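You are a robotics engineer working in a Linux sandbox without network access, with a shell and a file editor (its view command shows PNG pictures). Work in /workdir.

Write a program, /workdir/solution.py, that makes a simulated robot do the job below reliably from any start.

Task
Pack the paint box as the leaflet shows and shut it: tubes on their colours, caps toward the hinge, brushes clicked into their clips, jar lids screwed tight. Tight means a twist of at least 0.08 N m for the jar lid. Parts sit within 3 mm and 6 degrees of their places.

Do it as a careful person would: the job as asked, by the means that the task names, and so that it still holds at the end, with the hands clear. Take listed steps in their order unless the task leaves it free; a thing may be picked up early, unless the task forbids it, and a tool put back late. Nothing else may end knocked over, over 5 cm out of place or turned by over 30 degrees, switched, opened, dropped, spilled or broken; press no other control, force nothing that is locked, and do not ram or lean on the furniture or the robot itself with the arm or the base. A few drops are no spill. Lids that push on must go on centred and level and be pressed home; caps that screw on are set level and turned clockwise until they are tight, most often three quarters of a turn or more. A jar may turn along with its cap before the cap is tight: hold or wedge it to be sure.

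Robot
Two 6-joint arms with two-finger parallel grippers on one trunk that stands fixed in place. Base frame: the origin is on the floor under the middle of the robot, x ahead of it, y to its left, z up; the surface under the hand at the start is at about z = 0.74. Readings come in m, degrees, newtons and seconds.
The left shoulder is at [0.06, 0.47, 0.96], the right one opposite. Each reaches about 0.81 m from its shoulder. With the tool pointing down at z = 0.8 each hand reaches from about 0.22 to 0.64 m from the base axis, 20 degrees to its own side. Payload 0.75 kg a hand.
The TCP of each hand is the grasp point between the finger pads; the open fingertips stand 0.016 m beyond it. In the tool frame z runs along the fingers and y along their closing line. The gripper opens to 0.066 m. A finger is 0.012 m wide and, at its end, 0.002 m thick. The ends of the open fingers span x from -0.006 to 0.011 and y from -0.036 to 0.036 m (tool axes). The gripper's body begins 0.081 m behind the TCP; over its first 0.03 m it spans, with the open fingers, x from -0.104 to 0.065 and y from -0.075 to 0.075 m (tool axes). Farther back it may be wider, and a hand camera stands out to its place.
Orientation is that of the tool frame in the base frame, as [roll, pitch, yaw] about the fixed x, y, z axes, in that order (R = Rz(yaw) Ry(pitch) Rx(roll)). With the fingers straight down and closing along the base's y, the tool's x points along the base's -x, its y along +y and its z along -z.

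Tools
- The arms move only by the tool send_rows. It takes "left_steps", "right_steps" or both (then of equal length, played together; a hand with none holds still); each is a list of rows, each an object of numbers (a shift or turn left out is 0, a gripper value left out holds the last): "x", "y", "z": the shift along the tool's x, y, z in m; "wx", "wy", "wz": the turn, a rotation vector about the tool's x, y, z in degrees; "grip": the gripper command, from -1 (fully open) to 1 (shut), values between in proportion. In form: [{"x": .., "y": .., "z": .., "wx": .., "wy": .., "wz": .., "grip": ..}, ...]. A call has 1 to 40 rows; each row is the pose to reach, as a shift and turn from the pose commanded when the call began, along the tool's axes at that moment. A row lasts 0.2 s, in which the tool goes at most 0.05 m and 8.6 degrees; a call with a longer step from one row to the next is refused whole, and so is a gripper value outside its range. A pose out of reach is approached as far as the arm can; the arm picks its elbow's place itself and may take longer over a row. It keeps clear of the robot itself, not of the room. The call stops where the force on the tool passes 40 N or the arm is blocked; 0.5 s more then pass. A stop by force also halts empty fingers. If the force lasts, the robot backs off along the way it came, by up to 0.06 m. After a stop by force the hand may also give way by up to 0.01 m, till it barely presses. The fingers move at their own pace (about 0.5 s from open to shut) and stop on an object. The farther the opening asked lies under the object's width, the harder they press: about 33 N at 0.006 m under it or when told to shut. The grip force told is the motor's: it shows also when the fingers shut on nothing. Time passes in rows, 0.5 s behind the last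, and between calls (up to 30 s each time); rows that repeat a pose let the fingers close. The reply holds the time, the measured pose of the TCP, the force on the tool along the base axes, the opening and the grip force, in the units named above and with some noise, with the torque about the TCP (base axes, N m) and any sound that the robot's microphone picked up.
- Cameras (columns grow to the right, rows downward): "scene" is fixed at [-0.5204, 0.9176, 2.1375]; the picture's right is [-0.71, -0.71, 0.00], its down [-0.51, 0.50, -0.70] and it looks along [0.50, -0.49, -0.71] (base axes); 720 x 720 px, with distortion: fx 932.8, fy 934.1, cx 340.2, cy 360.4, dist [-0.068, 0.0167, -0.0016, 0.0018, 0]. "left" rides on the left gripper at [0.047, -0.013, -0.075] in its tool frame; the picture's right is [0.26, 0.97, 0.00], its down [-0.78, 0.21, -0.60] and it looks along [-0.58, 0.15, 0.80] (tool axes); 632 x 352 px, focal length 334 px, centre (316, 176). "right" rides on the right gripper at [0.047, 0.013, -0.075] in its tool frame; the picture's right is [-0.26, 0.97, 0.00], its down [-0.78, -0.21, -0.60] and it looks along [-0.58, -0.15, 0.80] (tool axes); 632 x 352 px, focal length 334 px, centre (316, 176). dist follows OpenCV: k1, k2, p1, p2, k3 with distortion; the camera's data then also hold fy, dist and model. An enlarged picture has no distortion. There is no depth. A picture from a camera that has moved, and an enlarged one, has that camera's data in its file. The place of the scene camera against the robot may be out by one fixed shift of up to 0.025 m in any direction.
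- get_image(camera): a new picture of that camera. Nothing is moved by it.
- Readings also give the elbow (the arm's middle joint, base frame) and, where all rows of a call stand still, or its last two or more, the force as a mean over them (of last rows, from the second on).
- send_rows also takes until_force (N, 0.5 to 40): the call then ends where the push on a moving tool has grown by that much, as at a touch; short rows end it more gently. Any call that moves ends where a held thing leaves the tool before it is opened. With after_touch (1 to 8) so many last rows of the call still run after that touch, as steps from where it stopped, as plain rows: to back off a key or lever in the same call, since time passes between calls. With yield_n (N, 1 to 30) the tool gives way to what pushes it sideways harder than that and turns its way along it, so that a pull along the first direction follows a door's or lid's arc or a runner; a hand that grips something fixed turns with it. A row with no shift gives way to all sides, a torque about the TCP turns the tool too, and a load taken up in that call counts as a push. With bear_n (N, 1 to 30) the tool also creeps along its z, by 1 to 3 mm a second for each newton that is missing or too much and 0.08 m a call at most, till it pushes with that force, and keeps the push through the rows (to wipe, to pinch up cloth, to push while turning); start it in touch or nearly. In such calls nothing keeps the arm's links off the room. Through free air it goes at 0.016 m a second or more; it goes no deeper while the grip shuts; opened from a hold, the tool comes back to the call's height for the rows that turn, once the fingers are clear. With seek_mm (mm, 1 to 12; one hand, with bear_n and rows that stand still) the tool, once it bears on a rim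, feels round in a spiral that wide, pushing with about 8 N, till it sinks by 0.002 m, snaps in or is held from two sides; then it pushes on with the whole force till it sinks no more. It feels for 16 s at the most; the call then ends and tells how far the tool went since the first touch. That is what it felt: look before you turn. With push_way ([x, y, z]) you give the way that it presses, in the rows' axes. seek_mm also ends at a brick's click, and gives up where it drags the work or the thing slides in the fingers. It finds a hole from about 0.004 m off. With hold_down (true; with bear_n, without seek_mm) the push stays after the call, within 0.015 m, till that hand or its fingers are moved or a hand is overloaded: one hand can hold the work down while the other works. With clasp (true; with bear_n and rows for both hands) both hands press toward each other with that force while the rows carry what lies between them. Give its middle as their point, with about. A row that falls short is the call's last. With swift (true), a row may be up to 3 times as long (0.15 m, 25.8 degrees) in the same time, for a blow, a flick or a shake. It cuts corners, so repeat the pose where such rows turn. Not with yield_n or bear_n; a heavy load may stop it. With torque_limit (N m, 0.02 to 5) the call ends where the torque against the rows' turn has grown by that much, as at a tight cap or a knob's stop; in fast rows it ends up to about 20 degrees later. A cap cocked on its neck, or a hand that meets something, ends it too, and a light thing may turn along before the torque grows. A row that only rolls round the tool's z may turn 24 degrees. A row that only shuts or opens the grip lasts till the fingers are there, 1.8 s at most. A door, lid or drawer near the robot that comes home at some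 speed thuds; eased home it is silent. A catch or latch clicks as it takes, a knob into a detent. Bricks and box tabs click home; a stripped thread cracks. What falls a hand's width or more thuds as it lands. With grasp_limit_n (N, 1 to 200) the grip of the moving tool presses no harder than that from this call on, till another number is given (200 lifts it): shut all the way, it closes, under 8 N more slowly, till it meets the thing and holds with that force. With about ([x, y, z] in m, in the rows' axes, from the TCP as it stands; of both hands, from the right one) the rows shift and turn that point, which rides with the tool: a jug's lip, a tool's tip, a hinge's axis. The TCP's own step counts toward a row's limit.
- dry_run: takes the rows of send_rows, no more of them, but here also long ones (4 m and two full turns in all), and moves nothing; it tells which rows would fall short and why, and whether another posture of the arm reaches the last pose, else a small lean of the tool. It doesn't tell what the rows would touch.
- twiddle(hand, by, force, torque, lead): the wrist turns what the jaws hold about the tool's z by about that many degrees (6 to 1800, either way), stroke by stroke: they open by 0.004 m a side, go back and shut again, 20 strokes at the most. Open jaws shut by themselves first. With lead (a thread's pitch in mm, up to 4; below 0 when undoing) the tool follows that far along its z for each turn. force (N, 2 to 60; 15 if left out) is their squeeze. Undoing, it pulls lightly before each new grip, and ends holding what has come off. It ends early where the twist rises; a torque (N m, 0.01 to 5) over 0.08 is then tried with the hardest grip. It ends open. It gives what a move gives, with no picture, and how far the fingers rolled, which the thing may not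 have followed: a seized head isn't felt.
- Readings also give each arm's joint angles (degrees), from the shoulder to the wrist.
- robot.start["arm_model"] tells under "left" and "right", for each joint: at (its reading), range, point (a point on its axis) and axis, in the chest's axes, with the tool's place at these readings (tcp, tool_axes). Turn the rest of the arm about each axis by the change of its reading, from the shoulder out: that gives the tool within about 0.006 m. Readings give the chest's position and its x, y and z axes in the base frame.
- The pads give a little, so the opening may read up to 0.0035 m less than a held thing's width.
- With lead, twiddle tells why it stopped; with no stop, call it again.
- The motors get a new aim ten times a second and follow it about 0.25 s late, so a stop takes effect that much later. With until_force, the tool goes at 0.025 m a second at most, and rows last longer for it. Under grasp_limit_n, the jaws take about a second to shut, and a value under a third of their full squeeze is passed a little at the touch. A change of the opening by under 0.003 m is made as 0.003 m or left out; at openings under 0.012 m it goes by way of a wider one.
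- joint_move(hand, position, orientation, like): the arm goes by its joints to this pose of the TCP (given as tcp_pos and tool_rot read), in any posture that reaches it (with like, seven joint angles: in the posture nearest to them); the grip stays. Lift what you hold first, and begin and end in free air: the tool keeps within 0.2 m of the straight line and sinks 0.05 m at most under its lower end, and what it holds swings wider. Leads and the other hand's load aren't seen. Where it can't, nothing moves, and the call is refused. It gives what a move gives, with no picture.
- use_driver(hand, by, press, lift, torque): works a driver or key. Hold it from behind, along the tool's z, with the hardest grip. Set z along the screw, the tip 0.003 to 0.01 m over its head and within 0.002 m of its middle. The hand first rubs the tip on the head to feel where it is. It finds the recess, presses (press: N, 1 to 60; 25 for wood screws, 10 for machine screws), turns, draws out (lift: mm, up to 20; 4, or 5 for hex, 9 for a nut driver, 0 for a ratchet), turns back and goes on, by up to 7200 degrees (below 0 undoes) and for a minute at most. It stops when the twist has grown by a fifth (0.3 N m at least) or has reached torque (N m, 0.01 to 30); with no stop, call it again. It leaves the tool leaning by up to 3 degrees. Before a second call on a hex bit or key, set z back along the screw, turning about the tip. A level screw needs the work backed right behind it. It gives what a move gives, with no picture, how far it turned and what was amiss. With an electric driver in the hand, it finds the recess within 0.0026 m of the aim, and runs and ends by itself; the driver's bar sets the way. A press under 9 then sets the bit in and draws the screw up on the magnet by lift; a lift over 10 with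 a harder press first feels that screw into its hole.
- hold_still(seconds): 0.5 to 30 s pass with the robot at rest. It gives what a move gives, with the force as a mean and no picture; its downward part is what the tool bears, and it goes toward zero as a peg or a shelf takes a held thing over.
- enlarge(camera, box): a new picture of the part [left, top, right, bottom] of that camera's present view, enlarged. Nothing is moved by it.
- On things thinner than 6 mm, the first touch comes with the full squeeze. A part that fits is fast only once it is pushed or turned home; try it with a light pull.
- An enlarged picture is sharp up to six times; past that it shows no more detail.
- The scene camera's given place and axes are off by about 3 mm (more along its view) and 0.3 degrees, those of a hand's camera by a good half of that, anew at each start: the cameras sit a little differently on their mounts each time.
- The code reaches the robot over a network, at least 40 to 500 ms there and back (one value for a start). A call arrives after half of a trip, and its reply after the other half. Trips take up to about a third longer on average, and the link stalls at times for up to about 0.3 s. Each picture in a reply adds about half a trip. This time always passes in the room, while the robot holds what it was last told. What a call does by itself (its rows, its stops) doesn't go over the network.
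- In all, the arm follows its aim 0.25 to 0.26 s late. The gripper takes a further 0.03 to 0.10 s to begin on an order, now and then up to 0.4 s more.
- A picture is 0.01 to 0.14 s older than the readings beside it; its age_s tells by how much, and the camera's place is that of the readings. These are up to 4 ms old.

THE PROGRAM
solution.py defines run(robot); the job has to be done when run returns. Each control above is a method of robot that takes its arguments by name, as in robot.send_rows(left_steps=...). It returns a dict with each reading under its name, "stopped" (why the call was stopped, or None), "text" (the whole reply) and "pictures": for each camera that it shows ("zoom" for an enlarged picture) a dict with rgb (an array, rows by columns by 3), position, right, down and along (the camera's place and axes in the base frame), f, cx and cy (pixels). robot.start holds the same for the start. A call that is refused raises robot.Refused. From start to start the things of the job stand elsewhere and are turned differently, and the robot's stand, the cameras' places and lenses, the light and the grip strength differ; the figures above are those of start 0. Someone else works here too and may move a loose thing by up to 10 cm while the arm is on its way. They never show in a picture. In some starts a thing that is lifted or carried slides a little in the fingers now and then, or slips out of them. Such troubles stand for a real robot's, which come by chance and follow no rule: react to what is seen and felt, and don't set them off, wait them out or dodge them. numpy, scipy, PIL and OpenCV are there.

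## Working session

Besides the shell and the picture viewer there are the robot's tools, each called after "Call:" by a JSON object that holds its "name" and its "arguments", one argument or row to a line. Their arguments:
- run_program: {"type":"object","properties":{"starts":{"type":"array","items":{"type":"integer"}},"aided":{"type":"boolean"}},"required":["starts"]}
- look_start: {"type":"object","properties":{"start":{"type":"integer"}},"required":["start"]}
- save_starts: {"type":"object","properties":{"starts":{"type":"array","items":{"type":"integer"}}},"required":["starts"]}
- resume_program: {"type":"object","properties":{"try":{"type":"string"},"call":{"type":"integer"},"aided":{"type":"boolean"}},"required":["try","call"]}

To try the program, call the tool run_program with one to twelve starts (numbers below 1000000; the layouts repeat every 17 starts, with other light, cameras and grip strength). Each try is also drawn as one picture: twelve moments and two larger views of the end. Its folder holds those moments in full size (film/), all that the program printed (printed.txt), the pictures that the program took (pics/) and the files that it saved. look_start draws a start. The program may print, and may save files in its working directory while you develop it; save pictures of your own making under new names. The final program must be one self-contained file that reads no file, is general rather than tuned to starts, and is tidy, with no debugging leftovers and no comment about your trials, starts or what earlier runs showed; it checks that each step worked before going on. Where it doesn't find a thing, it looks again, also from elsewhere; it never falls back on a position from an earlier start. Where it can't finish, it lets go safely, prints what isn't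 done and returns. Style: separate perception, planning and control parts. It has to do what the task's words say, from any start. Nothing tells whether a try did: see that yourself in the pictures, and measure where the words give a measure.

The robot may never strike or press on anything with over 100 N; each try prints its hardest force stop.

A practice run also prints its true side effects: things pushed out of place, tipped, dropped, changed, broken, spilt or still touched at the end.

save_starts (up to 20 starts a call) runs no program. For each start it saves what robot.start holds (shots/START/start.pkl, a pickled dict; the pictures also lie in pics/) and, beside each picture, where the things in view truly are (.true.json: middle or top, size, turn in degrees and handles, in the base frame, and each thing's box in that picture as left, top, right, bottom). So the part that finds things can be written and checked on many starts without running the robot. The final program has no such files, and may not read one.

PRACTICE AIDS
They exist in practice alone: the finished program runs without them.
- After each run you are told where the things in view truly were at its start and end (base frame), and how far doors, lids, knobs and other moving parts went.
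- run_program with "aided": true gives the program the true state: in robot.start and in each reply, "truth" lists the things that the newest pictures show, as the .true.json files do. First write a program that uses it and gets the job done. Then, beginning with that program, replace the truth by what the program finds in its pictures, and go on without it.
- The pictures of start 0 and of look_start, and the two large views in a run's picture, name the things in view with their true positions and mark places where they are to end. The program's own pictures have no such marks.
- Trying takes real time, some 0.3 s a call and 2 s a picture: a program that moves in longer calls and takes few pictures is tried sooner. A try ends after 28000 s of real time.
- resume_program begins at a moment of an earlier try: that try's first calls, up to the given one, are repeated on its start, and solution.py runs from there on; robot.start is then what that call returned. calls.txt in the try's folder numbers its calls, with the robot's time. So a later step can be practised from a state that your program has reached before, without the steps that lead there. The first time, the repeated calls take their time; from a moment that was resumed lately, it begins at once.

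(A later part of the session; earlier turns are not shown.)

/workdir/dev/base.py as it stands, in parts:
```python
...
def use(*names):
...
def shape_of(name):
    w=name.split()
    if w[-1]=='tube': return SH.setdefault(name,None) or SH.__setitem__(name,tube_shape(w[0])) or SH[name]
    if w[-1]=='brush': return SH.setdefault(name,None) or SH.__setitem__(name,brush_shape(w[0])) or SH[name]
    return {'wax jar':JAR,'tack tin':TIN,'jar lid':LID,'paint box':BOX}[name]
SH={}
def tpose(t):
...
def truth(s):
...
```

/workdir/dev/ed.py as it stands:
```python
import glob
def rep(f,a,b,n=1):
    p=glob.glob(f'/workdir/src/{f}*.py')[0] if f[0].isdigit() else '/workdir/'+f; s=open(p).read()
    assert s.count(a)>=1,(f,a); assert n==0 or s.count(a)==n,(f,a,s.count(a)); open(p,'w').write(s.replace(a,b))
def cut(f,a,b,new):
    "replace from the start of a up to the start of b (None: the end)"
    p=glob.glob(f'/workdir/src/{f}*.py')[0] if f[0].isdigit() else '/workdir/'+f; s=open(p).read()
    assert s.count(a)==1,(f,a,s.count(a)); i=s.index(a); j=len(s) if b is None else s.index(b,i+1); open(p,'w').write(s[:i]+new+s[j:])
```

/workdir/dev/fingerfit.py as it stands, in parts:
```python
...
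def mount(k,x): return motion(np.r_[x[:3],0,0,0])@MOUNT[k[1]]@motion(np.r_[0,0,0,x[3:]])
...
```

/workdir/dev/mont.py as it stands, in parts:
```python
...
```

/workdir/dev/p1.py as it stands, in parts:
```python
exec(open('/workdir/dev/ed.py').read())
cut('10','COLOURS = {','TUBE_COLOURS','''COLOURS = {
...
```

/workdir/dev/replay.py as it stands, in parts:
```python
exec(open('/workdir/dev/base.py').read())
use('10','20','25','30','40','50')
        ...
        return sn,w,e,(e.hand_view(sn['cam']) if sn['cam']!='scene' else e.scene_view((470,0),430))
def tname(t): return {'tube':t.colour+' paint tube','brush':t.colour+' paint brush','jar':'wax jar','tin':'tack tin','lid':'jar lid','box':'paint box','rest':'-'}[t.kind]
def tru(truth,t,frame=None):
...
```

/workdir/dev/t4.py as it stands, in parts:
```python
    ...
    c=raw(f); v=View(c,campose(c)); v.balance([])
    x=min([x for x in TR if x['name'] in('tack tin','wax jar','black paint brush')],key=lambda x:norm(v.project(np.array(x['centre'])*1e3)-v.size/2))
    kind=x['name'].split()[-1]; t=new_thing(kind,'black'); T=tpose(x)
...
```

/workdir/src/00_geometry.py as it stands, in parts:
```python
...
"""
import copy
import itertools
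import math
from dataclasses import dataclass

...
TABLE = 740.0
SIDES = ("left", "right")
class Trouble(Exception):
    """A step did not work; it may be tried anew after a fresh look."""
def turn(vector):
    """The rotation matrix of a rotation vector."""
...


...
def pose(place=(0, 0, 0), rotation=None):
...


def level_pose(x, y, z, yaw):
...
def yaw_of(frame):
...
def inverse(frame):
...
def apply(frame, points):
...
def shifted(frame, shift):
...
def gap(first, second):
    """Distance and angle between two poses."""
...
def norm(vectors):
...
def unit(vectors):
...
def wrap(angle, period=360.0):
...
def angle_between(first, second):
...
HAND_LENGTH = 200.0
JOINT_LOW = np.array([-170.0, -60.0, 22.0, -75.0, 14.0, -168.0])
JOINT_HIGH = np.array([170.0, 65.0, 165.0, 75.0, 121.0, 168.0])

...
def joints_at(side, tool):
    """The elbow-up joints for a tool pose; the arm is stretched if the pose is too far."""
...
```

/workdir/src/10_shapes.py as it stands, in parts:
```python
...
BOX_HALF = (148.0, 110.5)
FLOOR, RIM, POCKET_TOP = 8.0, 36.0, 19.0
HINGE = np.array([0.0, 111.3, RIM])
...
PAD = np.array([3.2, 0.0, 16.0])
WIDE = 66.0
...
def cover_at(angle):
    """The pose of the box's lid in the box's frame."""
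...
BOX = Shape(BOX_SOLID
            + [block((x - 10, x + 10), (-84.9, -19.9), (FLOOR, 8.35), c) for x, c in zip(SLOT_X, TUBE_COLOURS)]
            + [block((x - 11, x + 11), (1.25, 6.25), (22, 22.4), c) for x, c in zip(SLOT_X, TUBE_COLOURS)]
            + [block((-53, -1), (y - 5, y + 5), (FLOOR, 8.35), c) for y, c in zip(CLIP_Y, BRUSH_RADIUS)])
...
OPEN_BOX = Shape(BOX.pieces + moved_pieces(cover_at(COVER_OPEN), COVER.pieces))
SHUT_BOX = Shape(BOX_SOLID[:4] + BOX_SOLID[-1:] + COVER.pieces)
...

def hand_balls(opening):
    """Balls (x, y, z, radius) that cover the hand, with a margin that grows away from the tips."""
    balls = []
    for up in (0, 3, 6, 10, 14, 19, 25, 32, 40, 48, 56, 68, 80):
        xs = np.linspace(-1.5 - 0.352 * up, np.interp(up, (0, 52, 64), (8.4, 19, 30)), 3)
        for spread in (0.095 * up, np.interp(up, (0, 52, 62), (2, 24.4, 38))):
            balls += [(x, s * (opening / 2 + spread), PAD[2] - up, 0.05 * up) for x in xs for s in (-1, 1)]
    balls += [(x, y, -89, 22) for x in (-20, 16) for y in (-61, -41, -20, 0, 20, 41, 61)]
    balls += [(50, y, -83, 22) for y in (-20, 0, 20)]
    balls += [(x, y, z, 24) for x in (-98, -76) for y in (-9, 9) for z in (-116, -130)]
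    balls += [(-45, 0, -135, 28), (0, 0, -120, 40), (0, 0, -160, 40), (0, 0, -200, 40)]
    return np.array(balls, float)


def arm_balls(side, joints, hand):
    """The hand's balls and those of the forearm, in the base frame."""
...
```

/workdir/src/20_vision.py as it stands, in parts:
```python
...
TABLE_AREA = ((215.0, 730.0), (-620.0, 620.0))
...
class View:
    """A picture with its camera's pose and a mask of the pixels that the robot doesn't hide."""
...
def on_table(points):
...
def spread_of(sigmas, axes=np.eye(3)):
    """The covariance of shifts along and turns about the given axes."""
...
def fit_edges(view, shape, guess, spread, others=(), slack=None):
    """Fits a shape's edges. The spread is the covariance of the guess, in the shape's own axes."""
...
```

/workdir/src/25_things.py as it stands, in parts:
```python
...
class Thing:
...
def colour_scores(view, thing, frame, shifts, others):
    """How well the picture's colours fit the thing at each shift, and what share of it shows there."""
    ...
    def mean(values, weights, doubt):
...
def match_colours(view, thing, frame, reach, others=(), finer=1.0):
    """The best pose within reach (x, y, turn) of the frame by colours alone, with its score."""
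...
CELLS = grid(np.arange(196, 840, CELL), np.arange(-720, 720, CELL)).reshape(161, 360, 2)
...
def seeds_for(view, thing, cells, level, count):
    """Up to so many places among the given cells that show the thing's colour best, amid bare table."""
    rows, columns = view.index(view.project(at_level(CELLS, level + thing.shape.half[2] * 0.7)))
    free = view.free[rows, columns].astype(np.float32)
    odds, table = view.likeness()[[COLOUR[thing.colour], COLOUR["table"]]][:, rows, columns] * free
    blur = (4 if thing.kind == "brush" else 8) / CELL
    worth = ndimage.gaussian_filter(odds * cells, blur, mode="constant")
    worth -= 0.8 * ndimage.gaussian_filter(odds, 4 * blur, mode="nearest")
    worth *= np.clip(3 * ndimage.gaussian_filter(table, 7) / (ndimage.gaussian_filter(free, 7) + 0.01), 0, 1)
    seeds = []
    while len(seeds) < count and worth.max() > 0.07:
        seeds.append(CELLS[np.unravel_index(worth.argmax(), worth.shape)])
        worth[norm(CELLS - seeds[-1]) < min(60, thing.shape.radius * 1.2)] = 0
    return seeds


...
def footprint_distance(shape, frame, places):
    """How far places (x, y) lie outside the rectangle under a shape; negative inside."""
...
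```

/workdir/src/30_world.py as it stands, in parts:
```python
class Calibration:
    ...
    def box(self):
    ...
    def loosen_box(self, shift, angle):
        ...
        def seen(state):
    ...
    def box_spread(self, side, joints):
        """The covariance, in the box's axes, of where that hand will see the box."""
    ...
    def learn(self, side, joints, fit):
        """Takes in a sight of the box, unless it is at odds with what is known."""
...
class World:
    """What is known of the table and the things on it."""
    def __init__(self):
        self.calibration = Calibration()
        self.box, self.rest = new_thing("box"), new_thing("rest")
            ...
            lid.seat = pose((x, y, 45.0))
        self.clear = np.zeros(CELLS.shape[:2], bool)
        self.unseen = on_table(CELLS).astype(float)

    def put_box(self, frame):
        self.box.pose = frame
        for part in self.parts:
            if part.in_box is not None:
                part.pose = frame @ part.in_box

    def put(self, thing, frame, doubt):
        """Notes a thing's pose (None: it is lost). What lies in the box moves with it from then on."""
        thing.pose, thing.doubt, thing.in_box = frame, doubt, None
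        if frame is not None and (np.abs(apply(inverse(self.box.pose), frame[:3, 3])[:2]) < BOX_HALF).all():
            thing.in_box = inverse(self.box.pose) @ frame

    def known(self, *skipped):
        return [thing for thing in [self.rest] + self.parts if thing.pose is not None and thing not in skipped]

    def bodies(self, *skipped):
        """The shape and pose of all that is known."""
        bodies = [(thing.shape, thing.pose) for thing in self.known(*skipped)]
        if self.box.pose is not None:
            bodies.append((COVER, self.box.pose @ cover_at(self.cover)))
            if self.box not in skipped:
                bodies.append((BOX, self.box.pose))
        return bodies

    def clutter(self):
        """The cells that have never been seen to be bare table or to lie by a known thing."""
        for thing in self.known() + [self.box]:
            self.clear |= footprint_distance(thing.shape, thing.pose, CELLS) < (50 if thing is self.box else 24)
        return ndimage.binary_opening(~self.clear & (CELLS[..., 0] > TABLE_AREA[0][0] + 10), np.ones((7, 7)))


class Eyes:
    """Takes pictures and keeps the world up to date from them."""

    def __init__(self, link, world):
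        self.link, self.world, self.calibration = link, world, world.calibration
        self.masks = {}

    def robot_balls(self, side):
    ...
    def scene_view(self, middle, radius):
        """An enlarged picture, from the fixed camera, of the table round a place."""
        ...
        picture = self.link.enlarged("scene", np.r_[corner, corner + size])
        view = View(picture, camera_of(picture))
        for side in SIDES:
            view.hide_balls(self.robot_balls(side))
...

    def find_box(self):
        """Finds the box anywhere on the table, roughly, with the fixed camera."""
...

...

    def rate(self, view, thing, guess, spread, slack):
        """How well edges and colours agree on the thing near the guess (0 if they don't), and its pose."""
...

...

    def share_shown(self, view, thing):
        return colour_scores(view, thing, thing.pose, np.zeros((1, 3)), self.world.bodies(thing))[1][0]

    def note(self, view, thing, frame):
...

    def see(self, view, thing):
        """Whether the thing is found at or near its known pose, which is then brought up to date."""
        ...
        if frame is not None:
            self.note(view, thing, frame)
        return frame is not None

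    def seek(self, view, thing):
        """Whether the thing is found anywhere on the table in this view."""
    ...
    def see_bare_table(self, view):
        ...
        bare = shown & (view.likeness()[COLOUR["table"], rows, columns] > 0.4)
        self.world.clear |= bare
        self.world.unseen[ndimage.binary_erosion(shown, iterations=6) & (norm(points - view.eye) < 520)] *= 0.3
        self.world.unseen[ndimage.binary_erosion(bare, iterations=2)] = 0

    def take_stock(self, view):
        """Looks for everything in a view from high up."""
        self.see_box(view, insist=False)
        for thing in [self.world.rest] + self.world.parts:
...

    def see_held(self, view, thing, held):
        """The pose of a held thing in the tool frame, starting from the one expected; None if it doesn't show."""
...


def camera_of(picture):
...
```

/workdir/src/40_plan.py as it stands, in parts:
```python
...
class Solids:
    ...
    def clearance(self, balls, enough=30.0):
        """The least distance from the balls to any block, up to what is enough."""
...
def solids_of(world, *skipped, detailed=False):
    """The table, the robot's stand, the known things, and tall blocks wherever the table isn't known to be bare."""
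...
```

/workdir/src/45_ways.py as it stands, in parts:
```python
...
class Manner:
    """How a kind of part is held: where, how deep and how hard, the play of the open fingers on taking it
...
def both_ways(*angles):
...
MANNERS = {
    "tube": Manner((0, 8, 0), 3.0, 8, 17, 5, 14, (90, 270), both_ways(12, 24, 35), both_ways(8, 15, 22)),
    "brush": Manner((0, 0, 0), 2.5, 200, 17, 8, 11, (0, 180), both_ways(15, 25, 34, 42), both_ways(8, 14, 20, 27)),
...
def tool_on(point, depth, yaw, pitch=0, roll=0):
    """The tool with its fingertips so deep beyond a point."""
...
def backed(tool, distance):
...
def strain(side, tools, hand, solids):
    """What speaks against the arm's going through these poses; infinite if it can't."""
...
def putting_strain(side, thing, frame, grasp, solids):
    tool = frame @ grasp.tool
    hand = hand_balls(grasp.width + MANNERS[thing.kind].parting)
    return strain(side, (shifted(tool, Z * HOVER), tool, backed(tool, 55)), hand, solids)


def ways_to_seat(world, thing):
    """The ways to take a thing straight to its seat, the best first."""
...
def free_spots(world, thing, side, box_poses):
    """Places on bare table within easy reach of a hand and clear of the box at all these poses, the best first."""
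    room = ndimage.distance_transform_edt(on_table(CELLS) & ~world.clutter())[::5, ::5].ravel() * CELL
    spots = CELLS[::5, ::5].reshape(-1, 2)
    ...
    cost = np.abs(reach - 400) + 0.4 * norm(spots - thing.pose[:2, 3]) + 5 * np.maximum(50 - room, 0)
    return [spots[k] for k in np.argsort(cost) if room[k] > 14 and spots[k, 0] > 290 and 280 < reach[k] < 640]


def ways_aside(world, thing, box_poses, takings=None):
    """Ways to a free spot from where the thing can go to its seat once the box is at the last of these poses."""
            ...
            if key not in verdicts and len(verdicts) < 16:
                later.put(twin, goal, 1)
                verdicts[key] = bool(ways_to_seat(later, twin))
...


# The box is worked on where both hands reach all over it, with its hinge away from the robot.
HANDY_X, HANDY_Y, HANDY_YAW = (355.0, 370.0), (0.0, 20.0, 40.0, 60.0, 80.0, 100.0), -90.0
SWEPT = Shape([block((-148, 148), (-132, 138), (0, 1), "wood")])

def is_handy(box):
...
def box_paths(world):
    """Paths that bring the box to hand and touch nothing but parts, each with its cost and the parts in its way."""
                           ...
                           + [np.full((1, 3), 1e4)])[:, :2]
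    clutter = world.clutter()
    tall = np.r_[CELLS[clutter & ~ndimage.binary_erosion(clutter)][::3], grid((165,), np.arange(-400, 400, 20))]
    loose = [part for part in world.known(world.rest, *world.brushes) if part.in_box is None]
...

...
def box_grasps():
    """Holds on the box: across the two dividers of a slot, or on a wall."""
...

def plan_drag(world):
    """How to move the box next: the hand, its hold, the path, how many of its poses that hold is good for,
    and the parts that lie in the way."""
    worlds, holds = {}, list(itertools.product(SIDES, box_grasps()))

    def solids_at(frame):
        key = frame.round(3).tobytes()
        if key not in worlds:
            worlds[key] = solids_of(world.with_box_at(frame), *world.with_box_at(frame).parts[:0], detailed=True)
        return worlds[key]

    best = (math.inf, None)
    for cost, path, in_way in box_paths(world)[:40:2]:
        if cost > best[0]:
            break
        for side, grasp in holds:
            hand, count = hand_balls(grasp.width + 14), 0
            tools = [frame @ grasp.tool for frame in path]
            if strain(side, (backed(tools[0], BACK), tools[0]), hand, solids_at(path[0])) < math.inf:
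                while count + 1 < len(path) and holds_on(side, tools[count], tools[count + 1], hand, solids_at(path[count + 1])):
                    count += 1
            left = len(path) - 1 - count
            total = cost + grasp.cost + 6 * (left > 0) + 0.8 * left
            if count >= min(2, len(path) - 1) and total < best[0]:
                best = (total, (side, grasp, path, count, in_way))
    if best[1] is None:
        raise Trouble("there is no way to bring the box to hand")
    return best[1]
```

```bash
cd /workdir && cat > dev/p2.py <<'E'
exec(open('/workdir/dev/ed.py').read())
cut('45','def plan_drag',None,'''def plan_drag(world):
    """How to move the box next: a way whose goal is the part of a path that its hold is good for,
    the whole path, and the parts that lie on it."""
    solids, verdicts = {}, {}

    def holds_on(side, grasp, before, frame):
        """The hand leads the box in a turn, as the pads give way."""
        place = frame.round(2).tobytes()
        key = (side, id(grasp), before.round(2).tobytes(), place)
        if place not in solids:
            solids[place] = solids_of(world.with_box_at(frame), detailed=True)
        if key not in verdicts:
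            lead = np.clip(2 * wrap(yaw_of(frame) - yaw_of(before)), -28, 28)
            tool, tips = frame @ grasp.tool, apply(frame @ grasp.tool, PAD)
            tools = (before @ grasp.tool, tool, level_pose(*tips, lead) @ pose(-tips) @ tool)
            verdicts[key] = keeps_up(side, tools, solids[place])
        return verdicts[key]

    now, holds = solids_of(world, detailed=True), []
    for side, grasp in itertools.product(SIDES, box_grasps()):
        tool = world.box.pose @ grasp.tool
        cost = grasp.cost + strain(side, (backed(tool, BACK), tool), hand_balls(grasp.width + BOX_PLAY), now) / 3
        if cost < math.inf and keeps_up(side, (tool, tool), now) and apply(tool, PAD)[0] > 275:
            holds.append((cost, side, grasp))
    best = (math.inf, None)
    paths = box_paths(world)
    for (cost, path, in_way), (more, side, grasp) in itertools.product(paths[:8] + paths[8:200:8], sorted(holds, key=first_of)):
        count = 1
        while cost + more < best[0] and count < len(path) and holds_on(side, grasp, *path[count - 1:count + 1]):
            count += 1
        total = cost + more + 5 * (count < len(path)) + 0.6 * (len(path) - count)
        if count >= min(3, len(path)) and total < best[0]:
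            best = (total, (Way(world.box, side, grasp, path[1:count]), path, in_way))
    if best[1] is None:
        raise Trouble("there is no way to bring the box to hand")
    return best[1]


def keeps_up(side, tools, solids):
    """Whether the arm can go on through these poses with room to spare above the fingers."""
    joints = np.array([joints_at(side, tool) for tool in tools])
    if min(map(joint_room, joints[1:])) < 3 or np.abs(np.diff(joints, axis=0)).max() > 60 or tools[-1][0, 3] < 275:
        return False
    upper = hand_balls(WIDE)[hand_balls(WIDE)[:, 2] < -45]
    return all(solids.clearance(arm_balls(side, each, upper), 15.0) >= 15 for each in joints[1:])


# As the lid comes down one finger bears its side edge. Each step has the lid's angle, how far that
# fingertip reaches past the edge, the opening, and the gap between the edge and that finger.
SHUTTING = ((105, -45, 62, 18), (105, -15, 62, 18), (105, 17, 62, 18), (105, 17, 38, 7), (97, 16, 38, 0),
            (86, 16, 38, 0), (75, 16, 40, 0), (64, 16, 46, 0), (50, 16, 56, 0), (35, 16, 60, 0), (20, 16, 62, 0),
            (11, 15, 62, 0), (6.5, 12, 62, 0), (4, 7.5, 62, 0), (2.4, 3, 62, 0), (1.2, -1, 62, 0), (0.8, -7, 62, 0),
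            (0.8, -45, 62, 0))


def shutting_tools(box, edge, radius, slant, flip):
    """The tool's poses for the steps that ease the lid down by its left (-1) or right (1) edge."""
    tools, along = [], box[:3, :3] @ turn(Y * edge * slant) @ -Z
    for angle, reach, opening, play in SHUTTING:
        cover = box @ cover_at(angle)
        up = unit(np.cross(along, cover[:3, 1])) * -edge
        up *= np.sign(up @ cover[:3, 2])
        tips = apply(cover, (edge * BOX_HALF[0], HINGE[1] - radius, RIM)) + up * (opening / 2 - play) + along * reach
        tools.append(pose(tips, np.c_[np.cross(flip * up, along), flip * up, along]) @ pose(-PAD))
    return tools


def plan_shutting(world):
    """The hand and the choices for shutting_tools that suit the arm best."""
    bare, options = world.with_box_at(world.box.pose), []
    upper = hand_balls(WIDE)[hand_balls(WIDE)[:, 2] < -20]
    solids = {}
    for bare.cover, *_ in SHUTTING:
        solids[bare.cover] = solids_of(bare, detailed=True)
    for side, *choice in itertools.product(SIDES, (-1, 1), (195, 175, 150), (45, 38, 52), (1, -1)):
        joints = np.array([joints_at(side, tool) for tool in shutting_tools(world.box.pose, *choice)])
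        range_left = min(map(joint_room, joints))
        if range_left > 0 and np.abs(np.diff(joints, axis=0)).max() < 60:
            room = min(solids[step[0]].clearance(arm_balls(side, each, upper), 8.0) for step, each in zip(SHUTTING, joints))
            options.append((min(range_left, 10) + 2 * room + choice[1] / 10 - abs(choice[2] - 45) / 4, side, choice))
    if not options:
        raise Trouble("no hand can bring the lid down")
    return max(options, key=first_of)[1:]
''')
rep('45','SWEPT = Shape','BOX_PLAY = 14.0\nSWEPT = Shape')
rep('45','world.clutter())','world.clutter)')
rep('45','    clutter = world.clutter()\n    tall = np.r_[CELLS[clutter & ~ndimage.binary_erosion(clutter)][::3]','    tall = np.r_[CELLS[world.clutter & ~ndimage.binary_erosion(world.clutter)][::3]')
rep('45','later.put(twin, goal, 1)','twin.pose = goal')
rep('40','world.clutter()','world.clutter')
rep('10','JOINT_' if 0 else 'def hand_balls(opening):','@functools.lru_cache(maxsize=200)\ndef hand_balls(opening):')
rep('00','import itertools','import functools\nimport itertools')
rep('00','JOINT_LOW = np.array([-170.0, -60.0, 22.0, -75.0, 14.0, -168.0])\nJOINT_HIGH = np.array([170.0, 65.0, 165.0, 75.0, 121.0, 168.0])','JOINT_LOW = np.array([-170.0, -60.0, 22.0, -115.0, 14.0, -168.0])\nJOINT_HIGH = np.array([170.0, 65.0, 165.0, 115.0, 121.0, 168.0])')
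cut('30','        self.clear = np.zeros','    def known','''        self.clear = np.zeros(CELLS.shape[:2], bool)
        self.clutter = ~self.clear
        self.unseen = on_table(CELLS).astype(float)

    def put_box(self, frame):
        self.box.pose = frame
        for part in self.parts:
            if part.in_box is not None:
                part.pose = frame @ part.in_box

    def put(self, thing, frame, doubt=math.inf):
        """Notes a thing's pose (None: it is lost or held). What lies in the box moves with it from then on."""
        thing.pose, thing.doubt, thing.in_box = frame, doubt, None
        if frame is not None and (np.abs(apply(inverse(self.box.pose), frame[:3, 3])[:2]) < BOX_HALF).all():
            thing.in_box = inverse(self.box.pose) @ frame
        elif doubt < 15:
            self.mark_clear(footprint_distance(thing.shape, frame, CELLS) < 24)

    def mark_clear(self, cells):
        """Clutter is what has never been seen to be bare table or to lie by a known thing."""
        self.clear |= cells
        self.clutter = ndimage.binary_opening(~self.clear & (CELLS[..., 0] > TABLE_AREA[0][0] + 10), np.ones((7, 7)))

    def put_rest(self):
        """The rest lies under the brushes, with the middle one over its middle."""
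        frames = np.array([brush.pose for brush in self.brushes if brush.doubt < 15])
        if len(frames) == 3 and all(norm(frames[:, :3, 3] - frames[:, :3, 3].mean(0)) < 45):
            self.put(self.rest, level_pose(*frames[:, :2, 3].mean(0), TABLE, yaw_of(frames.sum(0))), 5)

    def with_box_at(self, frame):
        """A copy of the world in which the box stands elsewhere, and nothing lies there before it."""
        other = copy.copy(self)
        other.box, other.rest, *other.parts = map(copy.copy, [self.box, self.rest] + self.parts)
        other.put_box(frame)
        for part in other.known(other.rest):
            if part.in_box is None and footprint_distance(BOX, frame, part.pose[:2, 3]) < 25:
                part.pose = None
        return other

''')
cut('30','    def clutter(self)','class Eyes','\n')
rep('30','        self.masks = {}\n','        self.masks, self.scene_shift = {}, None\n')
rep('30','''        view = View(picture, camera_of(picture))
        for side''','''        view = View(picture, shifted(camera_of(picture), 0 if self.scene_shift is None else self.scene_shift))
        for side''')
cut('30','    def find_box','    def rate(self','''    def spot_box(self):
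        """The box's pose as the fixed camera has it, sought ever farther from where it was; None if it isn't seen."""
        world = self.world
        shape = OPEN_BOX if world.cover else SHUT_BOX
        searches = [(level_pose(470, 0, TABLE, 0), 430, (270, 270, 180))]
        if world.box.pose is not None:
            searches[:0] = [(world.box.pose, 300, (0, 0, 0)), (world.box.pose, 300, (125, 125, 40))]
        view = None
        for frame, radius, reach in searches:
            if view is None or radius > 300:
                view = self.scene_view(frame[:3, 3], radius)
            if any(reach):
                model = dataclasses.replace(world.box, shape=shape)
                _, frame = match_colours(view, model, frame, reach, finer=1.5)
                _, frame = match_colours(view, model, frame, (19, 19, 13), finer=0.5)
            contents = [(part.shape, frame @ part.in_box) for part in world.parts if part.in_box is not None]
            fit = fit_edges(view, shape, frame, spread_of((15, 15, 1, 0.4, 0.4, 5)), contents, (12, 12, 5))
            if fit.support > 0.7 and fit.count > 60:
                return level_pose(*fit.pose[:2, 3], TABLE, yaw_of(fit.pose))
        return None

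    def find_box(self):
        """Checks the box's place with the fixed camera, and tells whether it has been moved."""
        frame = self.spot_box()
        if frame is None:
            raise Trouble("the box is not to be seen")
        far, angle = (math.inf, 0) if self.world.box.pose is None else gap(self.world.box.pose, frame)
        moved = far > 5 or angle > 1.5
        if moved:
            self.calibration.put_box(frame, *((18, 1.5) if self.scene_shift is None else (3, 0.7)))
            self.world.put_box(self.calibration.box)
            self.world.mark_clear(footprint_distance(OPEN_BOX, frame, CELLS) < 20)
        return moved

    def calibrate_scene(self):
        """Shifts the fixed camera so that it has the box where the hands have it."""
        frame = self.spot_box()
        if frame is not None and gap(frame, self.world.box.pose)[0] < (50 if self.scene_shift is None else 8):
            self.scene_shift = self.world.box.pose[:3, 3] - frame[:3, 3] + (0 if self.scene_shift is None else self.scene_shift)

    def see_box(self, view):
        """Whether the box is found in a hand's view; then view.box is its pose as this view has it."""
        world, calibration, joints = self.world, self.calibration, self.link.joints(view.side)
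        spread, guess = calibration.box_spread(view.side, joints), calibration.box
        reach = 3 * np.sqrt(np.diag(spread))[[0, 1, 5]]
        if max(reach[:2]) > 12 or reach[2] > 5:
            others = [(part.shape, part.pose) for part in world.known() if part.in_box is None]
            _, guess = match_colours(view, world.box, guess, reach, others)
            _, guess = match_colours(view, world.box, guess, (12.1, 12.1, 8.1), others, 1 / 3)
        fit = fit_edges(view, BOX, guess, 3 * spread + spread_of((1.5, 1.5, 0.5, 0.15, 0.15, 0.4)),
                        world.bodies(world.box), np.clip(reach, (2.5, 2.5, 1), (9, 9, 4)))
        if fit.support < 0.66 or fit.count < 50:
            return False
        if not calibration.learn(view.side, joints, fit):
            calibration.loosen_box(10, 3)
            if not calibration.learn(view.side, joints, fit):
                return False
        world.put_box(calibration.box)
        tool = calibration.tool(view.side, joints)
        view.box = tool @ inverse(view.tool) @ fit.pose
        view.tool, view.camera = tool, tool @ calibration.mount[view.side]
        return True

''')
rep('00','from dataclasses import dataclass','from dataclasses import dataclass')
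rep('00','import copy\n','import copy\nimport dataclasses\n')
cut('30','    def share_shown','    def see(self','''    def share_shown(self, view, thing, frame):
        return colour_scores(view, thing, frame, np.zeros((1, 3)), self.world.bodies(thing))[1][0]

    def doubt_in(self, view, thing, frame):
        """How far off a pose found in this view may be; a thing that is partly hidden may be misread."""
        far = norm(frame[:3, 3] - view.eye)
        hidden = max(0.0, 0.85 - self.share_shown(view, thing, frame))
        return (12.0 if view.side is None else 1.0 + far / 80) + hidden * (far > 220) * 90

''')
rep('30','self.note(view, thing, frame)','self.world.put(thing, frame, self.doubt_in(view, thing, frame))',2)
rep('30','''        self.world.clear |= bare
''','''        self.world.mark_clear(bare | (footprint_distance(OPEN_BOX, self.world.box.pose, CELLS) < 50))
''')
cut('30','        self.see_box(view, insist=False)','    def see_held','''        self.see_box(view)
        for thing in self.world.parts:
            if thing.pose is None:
                self.seek(view, thing)
            elif thing.in_box is None and self.doubt_in(view, thing, thing.pose) < min(thing.doubt, 12):
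                if not self.see(view, thing) and thing.doubt > 8:
                    self.world.put(thing, None)
                    self.seek(view, thing)
        if self.world.rest.pose is None:
            self.world.put_rest()
        self.see_bare_table(view)

''')
rep('25','worth.max() > 0.07','worth.max() > 0.12')
E
python3 dev/p2.py; cat > dev/lay.py <<'E'
exec(open('/workdir/dev/base.py').read())
use('10','20','25','30','40','45')
def world_of(s):
    w=World(); TR=truth(s); w.put_box(tpose([t for t in TR if t['name']=='paint box'][0]))
    w.mark_clear(on_table(CELLS)&~((CELLS[...,0]>600)&(CELLS[...,1]<30)&(CELLS[...,1]>-430)&(CELLS[...,0]>690)))
    for t in w.parts:
        nm={'tube':t.colour+' paint tube','brush':t.colour+' paint brush','jar':'wax jar','tin':'tack tin','lid':'jar lid'}[t.kind]
        x=[x for x in TR if x['name']==nm]
        if x: TR.remove(x[0]); w.put(t,tpose(x[0]),2)
    w.put_rest(); return w
E
cat > dev/t7.py <<'E'
exec(open('/workdir/dev/lay.py').read())
def gs(g): return f"{np.round(apply(g.tool,PAD)[:2])} t{angle_between(g.tool[:3,2],-Z):.0f}"
for s in map(int,sys.argv[1:]):
    w=world_of(s); t0=time.time(); print('==',s,w.box.pose[:2,3],round(yaw_of(w.box.pose)),'missing',[str(t) for t in [w.rest]+w.parts if t.pose is None])
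    try:
        for k in range(12):
            if is_handy(w.box.pose): break
            way,path,inway=plan_drag(w)
            if inway:
                t=inway[0]; a=next(ways_aside(w,t,path),None); print('  aside',t,t.pose[:2,3],'->',a and (a.side,a.goal[:2,3],gs(a.grasp)),'%.0fs'%(time.time()-t0))
                w.put(t,a.goal,2); continue
            print('  drag',way.side,gs(way.grasp),len(way.goal),'of',len(path)-1,way.goal[-1][:2,3],round(yaw_of(way.goal[-1])),'%.0fs'%(time.time()-t0)); w.put_box(way.goal[-1])
        out=[]
        for t in w.parts:
            if t.pose is None: continue
            ws=ways_to_seat(w,t)
            if not ws:
                a=next(ways_aside(w,t,[w.box.pose]),None); out.append(f'[relay {t} {t.pose[:2,3].round()} {a and a.goal[:2,3]}]'); w.put(t,a.goal,2); ws=ways_to_seat(w,t)
            out.append(f'{ws[0].side[0]}{angle_between(ws[0].grasp.tool[:3,2],-Z):.0f}/{len(ws)}'); w.put(t,w.box.pose@t.seat,1)
        print('  ',*out,plan_shutting(w),'%.0fs'%(time.time()-t0))
    except Exception as e: print('  FAIL',repr(e),locals().get('out'))
E
(python3 dev/t7.py 0 1 2 3 4 5 6 7 8 > tmp/o1.txt 2>&1 &  python3 dev/t7.py 9 10 11 12 13 14 15 16 > tmp/o2.txt 2>&1; wait); cat tmp/o1.txt tmp/o2.txt | cut -c1-250
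```

```text
== 0 [466.66   5.93] -85 missing []
  aside red tube [486. 217.] -> ('left', array([476., 320.]), '[-0.  7.] t12') 2s
  aside jar [ 283. -132.] -> ('right', array([ 456., -420.]), '[0. 0.] t0') 4s
  drag left [-59. -16.] t0 3 of 3 [370.  40.] -90 5s
  FAIL AttributeError("'NoneType' object has no attribute 'goal'") ['[relay white tube [344. 230.] None]']
== 1 [468.7  -34.19] -91 missing []
  aside red tube [310. 172.] -> ('left', array([336., 220.]), '[0. 8.] t0') 2s
  drag right [ 40. -16.] t0 3 of 3 [370.   0.] -90 3s
  FAIL AttributeError("'NoneType' object has no attribute 'goal'") ['[relay white tube [454. 200.] None]']
== 2 [502.7   13.81] -91 missing []
  aside yellow tube [324. 115.] -> ('left', array([596., 480.]), '[0. 8.] t0') 2s
  drag left [-92. -16.] t0 4 of 4 [370.  40.] -90 3s
  FAIL AttributeError("'NoneType' object has no attribute 'goal'") ['[relay white tube [585. 222.] None]']
== 3 [562.3  -14.62] -173 missing []
  aside red tube [314. -95.] -> ('right', array([ 396., -520.]), '[0. 8.] t0') 2s
  aside blue tube [308.  95.] -> ('left', array([436., 500.]), '[0. 8.] t0') 4s
  drag right [144. -20.] t0 11 of 11 [370.  20.] -90 5s
  FAIL AttributeError("'NoneType' object has no attribute 'goal'") ['[relay white tube [458. 234.] None]']
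== 4 [498.6  -76.51] -82 missing []
  aside white tube [229. -98.] -> None 10s
  FAIL AttributeError("'NoneType' object has no attribute 'goal'") ['[relay white tube [458. 234.] None]']
== 5 [576.81  27.7 ] 1 missing []
  aside white tube [412. 216.] -> None 8s
  FAIL AttributeError("'NoneType' object has no attribute 'goal'") ['[relay white tube [458. 234.] None]']
== 6 [515.3  -43.19] 91 missing ['lid']
  aside white tube [485. 179.] -> None 12s
  FAIL AttributeError("'NoneType' object has no attribute 'goal'") ['[relay white tube [458. 234.] None]']
== 7 [524.7 -67. ] -90 missing []
  aside yellow tube [429. 190.] -> ('left', array([376., 300.]), '[0. 8.] t0') 2s
  aside red tube [ 324. -134.] -> ('right', array([ 356., -480.]), '[0. 8.] t0') 3s
  aside jar [ 323. -239.] -> ('right', array([ 296., -280.]), '[0. 0.] t0') 5s
  drag right [  7. -65.] t0 6 of 6 [370.  40.] -90 6s
  FAIL AttributeError("'NoneType' object has no attribute 'goal'") ['[relay white tube [635. 151.] None]']
== 8 [569.31 -45.63] 88 missing []
  aside red tube [461. 178.] -> ('left', array([476., 400.]), '[0. 8.] t0') 2s
  drag right [-144.    0.] t0 11 of 17 [425. -20.] -19 4s
  drag right [  7. -65.] t0 4 of 4 [370.  40.] -90 5s
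  FAIL AttributeError("'NoneType' object has no attribute 'goal'") ['[relay white tube [722. 221.] None]']
== 9 [533.31  70.56] 87 missing []
  aside yellow tube [374. 274.] -> ('left', array([636., 420.]), '[0. 6.] t36') 3s
  aside orange tube [536. 319.] -> ('left', array([536., 340.]), '[0. 8.] t0') 6s
  aside orange tube [536. 340.] -> ('left', array([536., 340.]), '[0. 8.] t0') 9s
  aside orange tube [536. 340.] -> ('left', array([536., 340.]), '[0. 8.] t0') 12s
  aside orange tube [536. 340.] -> ('left', array([536., 340.]), '[0. 8.] t0') 15s
  aside orange tube [536. 340.] -> ('left', array([536., 340.]), '[0. 8.] t0') 18s
  aside orange tube [536. 340.] -> ('left', array([536., 340.]), '[0. 8.] t0') 21s
  aside orange tube [536. 340.] -> ('left', array([536., 340.]), '[0. 8.] t0') 24s
  aside orange tube [536. 340.] -> ('left', array([536., 340.]), '[0. 8.] t0') 28s
  aside orange tube [536. 340.] -> ('left', array([536., 340.]), '[0. 8.] t0') 31s
  aside orange tube [536. 340.] -> ('left', array([536., 340.]), '[0. 8.] t0') 34s
  aside orange tube [536. 340.] -> ('left', array([536., 340.]), '[0. 8.] t0') 37s
  FAIL AttributeError("'NoneType' object has no attribute 'goal'") ['[relay white tube [653. 320.] None]']
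== 10 [511.62  24.41] 104 missing []
  aside white tube [495. 259.] -> None 9s
  FAIL AttributeError("'NoneType' object has no attribute 'goal'") ['[relay white tube [653. 320.] None]']
== 11 [459.7  127.19] -89 missing []
  FAIL Trouble('there is no way to bring the box to hand') ['[relay white tube [653. 320.] None]']
== 12 [375.69  74.37] -88 missing []
  FAIL AttributeError("'NoneType' object has no attribute 'goal'") ['[relay white tube [475. 276.] None]']
== 13 [423.7    6.19] -89 missing []
  aside green tube [240.  51.] -> ('left', array([416., 220.]), '[-0.  8.] t8') 2s
  drag right [ 40. -16.] t0 2 of 2 [355.   0.] -90 3s
  FAIL AttributeError("'NoneType' object has no attribute 'goal'") ['[relay white tube [367. 290.] None]']
== 14 [521.33  59.57] 9 missing []
  aside white tube [433. 314.] -> None 10s
  FAIL AttributeError("'NoneType' object has no attribute 'goal'") ['[relay white tube [367. 290.] None]']
== 15 [450.6   62.51] -98 missing []
  aside red tube [251.  13.] -> ('left', array([516., 380.]), '[0. 8.] t8') 3s
  drag left [  7. -16.] t0 3 of 3 [355.  40.] -90 4s
  FAIL AttributeError("'NoneType' object has no attribute 'goal'") ['[relay white tube [274. 561.] None]']
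== 16 [406.63 -35.69] 178 missing []
  aside red tube [269. 164.] -> ('left', array([456., 440.]), '[0. 8.] t0') 2s
  aside blue tube [413. 190.] -> ('left', array([336., 520.]), '[0. 8.] t0') 4s
  drag left [  7. -65.] t0 11 of 11 [370.  40.] -90 5s
  FAIL AttributeError("'NoneType' object has no attribute 'goal'") ['[relay white tube [292. 309.] None]']
```

```bash
cd /workdir && cat > dev/t8.py <<'E'
exec(open('/workdir/dev/lay.py').read())
w=world_of(12); w.put_box(level_pose(365,40,TABLE,-90))
for t in w.parts: t.pose=None
for k in (0,1,3,6):
  t=w.tubes[k]; S=solids_of(w,t,detailed=True)
  for op in (19,22,24):
    print(k,op,[round(S.clearance(arm_balls('left',joints_at('left',w.box.pose@t.seat@tool_on((0,8,0),3,270,0,r)),hand_balls(op)),9),1) for r in(-28,-22,-18,-15,-8,0,8,15,18,22,28)])
E
python3 dev/t8.py; cut -c1-300 dev/x1.py; python3 dev/mont.py 2 632 runs/013_start12/pics/0{27,31,35,40}_left.png
```

```text
0 19 [-1.2, 0.5, 0.4, 0.2, -1.5, -3.5, -4.6, -3.9, -3.6, -3.8, -3.4]
0 22 [-0.5, -0.9, -1.0, -1.2, -3.0, -4.7, -3.6, -4.0, -4.1, -4.2, -4.8]
0 24 [-1.4, -1.8, -1.6, -2.2, -4.0, -3.8, -4.4, -4.0, -4.0, -4.7, -4.2]
1 19 [-1.2, 0.5, 0.4, 0.3, 1.3, 2.1, 1.3, 0.3, 0.4, 0.5, -1.2]
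1 22 [-0.5, -0.9, -1.0, -0.9, 0.7, 0.7, 0.7, -0.9, -1.0, -0.9, -0.5]
1 24 [-1.4, -1.8, -1.6, -1.2, -0.3, 0.4, -0.3, -1.2, -1.6, -1.8, -1.4]
3 19 [-1.2, 0.5, 0.4, 0.3, 1.3, 2.1, 1.3, 0.3, 0.4, 0.5, -1.2]
3 22 [-0.5, -0.9, -1.0, -0.9, 0.7, 0.7, 0.7, -0.9, -1.0, -0.9, -0.5]
3 24 [-1.4, -1.8, -1.6, -1.2, -0.3, 0.3, -0.3, -1.2, -1.6, -1.8, -1.4]
6 19 [2.6, -1.0, 3.1, 0.4, 1.3, 2.1, 1.3, 0.3, 0.4, 0.5, -1.2]
6 22 [1.9, -1.1, 2.6, 1.9, 0.7, 0.7, 0.7, -0.9, -1.0, -0.9, -0.5]
6 24 [1.4, -1.5, 2.3, 2.9, -0.3, 0.3, -0.3, -1.2, -1.6, -1.8, -1.4]
def run(robot):
    L,A=begin(robot)
    try:
        for s in SIDES: park(A[s])
        a=A['left']
        for k,col,roll,force in((0,'white',14,8),(1,'yellow',0,8),(3,'red',0,200),(4,'purple',0,4)):
            name=col+' paint tube'; P=L.find(name); B=L.find('paint box',cam=None); goal=B@pose((-125+33*k,-50.6,17.8))
            G=choose(a,P,goal,[pose((0,8,0),turn(Y*roll)@turn(Z*y)@DOWN)@pose((0,0,-13)) for y in(90,-90)],24)
            pick(a,name,G,36,force); B=L.find('paint box',cam=None); goal=B@pose((-125+33*k,-50.6,17.8))
            T=carry_to(a,name,goal,inverse(G),30)
            a.line(shifted(T,Z*8),step=8); a.say('8 over',T); a.line(shifted(T,-Z*2),step=4,learn=False); a.say('set',T); print('   in',rel(goal,L.find(name,cam='left')),L.t['tilt'])
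            a.grip(24); a.say('open',T); a.line(shifted(T,Z*12),step=5); a.say('12 up',T); a.line(shifted(T,Z*70)); print('   end',rel(goal,L.find(name,cam='left')),L.t['tilt'],rel(B,L.find('paint box',cam=None)))
    finally: L.save()
```

View /workdir/tmp/a.png

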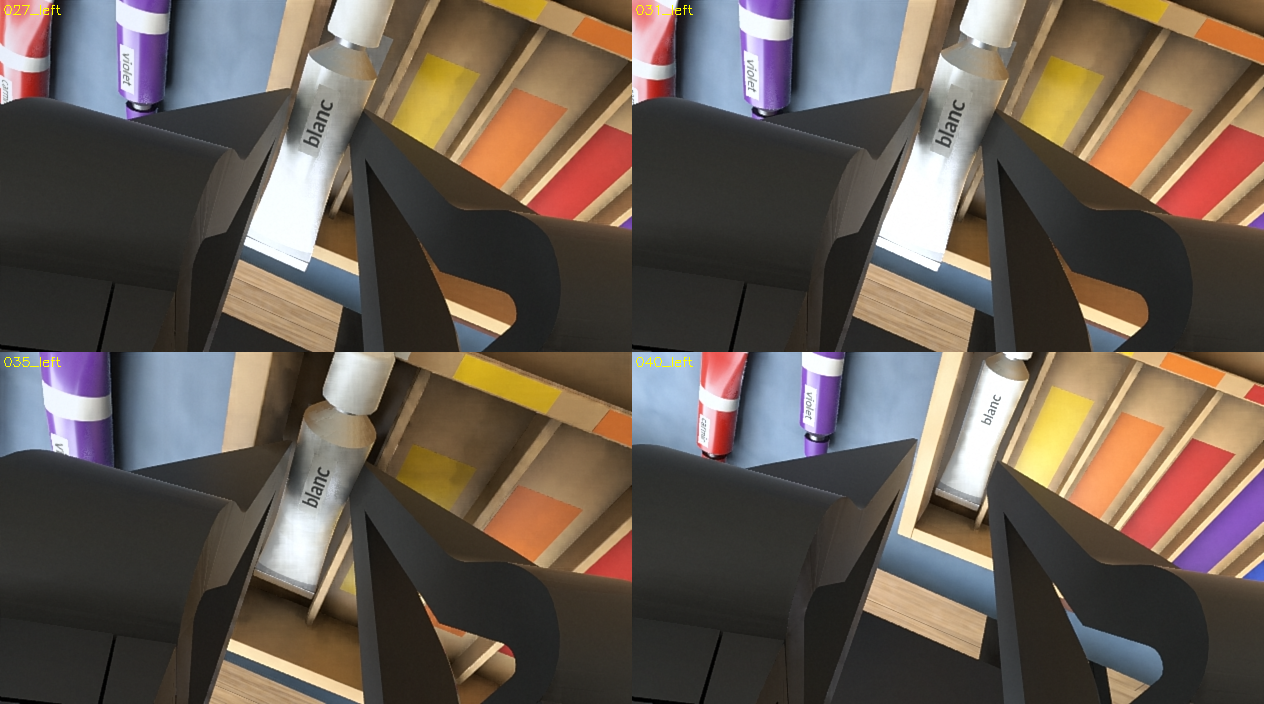

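```bash
cd /workdir && cat > dev/p3.py <<'E'
exec(open('/workdir/dev/ed.py').read())
rep('45','hand_balls(grasp.width + MANNERS[thing.kind].parting)','hand_balls(grasp.width + MANNERS[thing.kind].parting / 3)')
rep('45','Manner((0, 8, 0), 3.0, 8, 17, 5, 14, (90, 270), both_ways(12, 24, 35), both_ways(8, 15, 22))','Manner((0, 8, 0), 3.0, 8, 17, 4, 14, (90, 270), both_ways(12, 24, 35), both_ways(8, 16, 22))')
rep('45','room[k] > 14 and','room[k] > 22 and')
rep('45','(0.0, 20.0, 40.0, 60.0, 80.0, 100.0)','(0.0, 20.0, 40.0, 60.0, 80.0, 100.0, 120.0)')
E
python3 dev/p3.py; sed -i 's/^    w=world_of(s); t0/    out=0; w=world_of(s); t0/' dev/t7.py
(python3 dev/t7.py 0 1 2 3 4 5 6 7 8 > tmp/o1.txt 2>&1 &  python3 dev/t7.py 9 10 11 12 13 14 15 16 > tmp/o2.txt 2>&1; wait); cat tmp/o1.txt tmp/o2.txt | sed 's/array//g;s/  */ /g' | cut -c1-330
```

```text
== 0 [466.66 5.93] -85 missing []
 aside red tube [486. 217.] -> ('left', ([476., 320.]), '[-0. 7.] t12') 2s
 aside jar [ 283. -132.] -> ('right', ([ 456., -420.]), '[0. 0.] t0') 4s
 drag left [-59. -16.] t0 3 of 3 [370. 40.] -90 5s
 [relay white tube [344. 230.] [516. 520.]] l16/3 l0/35 l0/28 l0/33 l12/18 l35/1 l8/5 r26/21 r26/13 r28/9 r8/32 r0/18 r0/22 r12/40 r0/70 ('left', [-1, 195, 45, -1]) 18s
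== 1 [468.7 -34.19] -91 missing []
 aside red tube [310. 172.] -> ('left', ([556., 480.]), '[0. 8.] t0') 2s
 drag right [ 40. -16.] t0 3 of 3 [370. 0.] -90 3s
 l16/4 l0/40 l24/5 l0/29 l0/23 l12/17 l8/13 r15/32 r17/23 r20/13 r16/6 r0/21 r25/4 r0/56 r0/54 ('left', [-1, 195, 45, -1]) 15s
== 2 [502.7 13.81] -91 missing []
 aside yellow tube [324. 115.] -> ('left', ([596., 480.]), '[0. 8.] t0') 2s
 drag left [-92. -16.] t0 4 of 4 [370. 40.] -90 3s
 FAIL AttributeError("'NoneType' object has no attribute 'goal'") ['[relay white tube [585. 222.] None]']
== 3 [562.3 -14.62] -173 missing []
 aside red tube [314. -95.] -> ('right', ([ 396., -520.]), '[0. 8.] t0') 2s
 aside blue tube [308. 95.] -> ('left', ([436., 500.]), '[0. 8.] t0') 4s
 drag right [144. -20.] t0 11 of 11 [370. 20.] -90 5s
 l16/2 l0/35 l0/15 r8/15 l0/29 l0/24 l8/11 r17/28 r25/13 r28/10 r8/17 r0/34 r0/29 r0/49 r0/62 ('left', [-1, 195, 45, -1]) 17s
== 4 [498.6 -76.51] -82 missing []
 aside white tube [229. -98.] -> ('right', ([ 496., -500.]), '[0. 8.] t8') 2s
 drag right [ 7. -16.] t0 5 of 5 [370. 0.] -90 3s
 r20/1 l12/16 l0/34 l0/20 l0/26 l12/18 l8/13 r15/33 r17/20 r20/13 r8/29 r0/24 r0/21 r0/63 r0/54 ('left', [-1, 195, 45, -1]) 15s
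== 5 [576.81 27.7 ] 1 missing []
 aside white tube [412. 216.] -> ('left', ([336., 520.]), '[-0. 6.] t35') 2s
 aside yellow tube [282. 181.] -> ('left', ([616., 500.]), '[0. 8.] t0') 3s
 drag left [-144. 0.] t0 6 of 6 [370. 40.] -90 4s
 l16/1 l0/13 l0/22 l0/41 l0/25 l14/4 l12/19 r26/26 r26/19 r28/9 r8/29 r0/21 r0/27 r0/46 r0/62 ('left', [-1, 195, 45, -1]) 16s
== 6 [515.3 -43.19] 91 missing ['lid']
 aside white tube [485. 179.] -> ('left', ([536., 440.]), '[0. 8.] t0') 2s
 aside yellow tube [268. 76.] -> ('left', ([636., 400.]), '[-0. 8.] t8') 5s
 aside red tube [317. 188.] -> ('left', ([616., 540.]), '[0. 8.] t0') 7s
 aside blue tube [492. 297.] -> None 9s
 FAIL AttributeError("'NoneType' object has no attribute 'goal'") 0
== 7 [524.7 -67. ] -90 missing []
 aside yellow tube [429. 190.] -> ('left', ([376., 300.]), '[0. 8.] t0') 2s
 aside red tube [ 324. -134.] -> ('right', ([ 356., -480.]), '[0. 8.] t0') 3s
 aside jar [ 323. -239.] -> ('right', ([ 296., -280.]), '[0. 0.] t0') 5s
 drag right [ 7. -65.] t0 6 of 6 [370. 40.] -90 6s
 FAIL AttributeError("'NoneType' object has no attribute 'goal'") ['[relay white tube [635. 151.] None]']
== 8 [569.31 -45.63] 88 missing []
 aside red tube [461. 178.] -> ('left', ([476., 400.]), '[0. 8.] t0') 2s
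 drag right [-144. 0.] t0 11 of 17 [425. -20.] -19 4s
 drag right [ 7. -65.] t0 4 of 4 [370. 40.] -90 5s
 FAIL AttributeError("'NoneType' object has no attribute 'goal'") ['[relay white tube [722. 221.] None]']
== 9 [533.31 70.56] 87 missing []
 aside yellow tube [374. 274.] -> ('left', ([636., 420.]), '[0. 6.] t36') 3s
 aside orange tube [536. 319.] -> None 6s
 FAIL AttributeError("'NoneType' object has no attribute 'goal'") 0
== 10 [511.62 24.41] 104 missing []
 aside white tube [495. 259.] -> ('left', ([616., 480.]), '[0. 8.] t0') 3s
 aside yellow tube [373. 236.] -> None 6s
 FAIL AttributeError("'NoneType' object has no attribute 'goal'") 0
== 11 [459.7 127.19] -89 missing []
 drag left [ 7. -16.] t0 3 of 3 [355. 120.] -90 1s
 FAIL AttributeError("'NoneType' object has no attribute 'goal'") ['l16/4', 'l12/20', 'l0/26', 'l0/20', 'l24/4', 'l12/19', 'l0/32', 'r36/11', 'l34/4', '[relay black brush [ 360. -134.] None]']
== 12 [375.69 74.37] -88 missing []
 FAIL AttributeError("'NoneType' object has no attribute 'goal'") ['l16/2', 'l0/36', '[relay orange tube [670. 205.] None]']
== 13 [423.7 6.19] -89 missing []
 aside green tube [240. 51.] -> ('left', ([496., 260.]), '[-0. 8.] t8') 2s
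 drag right [ 40. -16.] t0 2 of 2 [355. 0.] -90 3s
 l16/1 l12/24 l0/41 l0/23 l0/27 l12/1 l8/5 r15/34 r15/25 r17/13 r35/23 r0/26 r0/18 r12/55 r0/34 ('left', [-1, 195, 45, -1]) 15s
== 14 [521.33 59.57] 9 missing []
 aside white tube [433. 314.] -> ('left', ([376., 520.]), '[0. 8.] t0') 2s
 aside red tube [318. 266.] -> ('left', ([636., 500.]), '[0. 9.] t12') 4s
 drag left [-92. -16.] t0 6 of 6 [370. 120.] -90 4s
 FAIL AttributeError("'NoneType' object has no attribute 'goal'") ['l20/1', 'l0/38', 'l0/29', 'l8/13', 'l0/38', '[relay blue tube [576. 258.] None]']
== 15 [450.6 62.51] -98 missing []
 aside red tube [251. 13.] -> ('left', ([516., 380.]), '[0. 8.] t8') 2s
 drag left [ 7. -16.] t0 3 of 3 [355. 40.] -90 3s
 FAIL AttributeError("'NoneType' object has no attribute 'goal'") ['[relay white tube [274. 561.] None]']
== 16 [406.63 -35.69] 178 missing []
 aside red tube [269. 164.] -> ('left', ([456., 440.]), '[0. 8.] t0') 2s
 aside blue tube [413. 190.] -> ('left', ([336., 520.]), '[0. 8.] t0') 4s
 drag left [ 7. -65.] t0 11 of 11 [370. 40.] -90 5s
 l16/1 l12/39 l0/39 l0/37 l12/24 l0/13 l12/21 r26/23 r26/16 r28/8 r8/17 r8/28 r0/22 r12/28 r0/58 ('left', [-1, 195, 45, -1]) 16s
```

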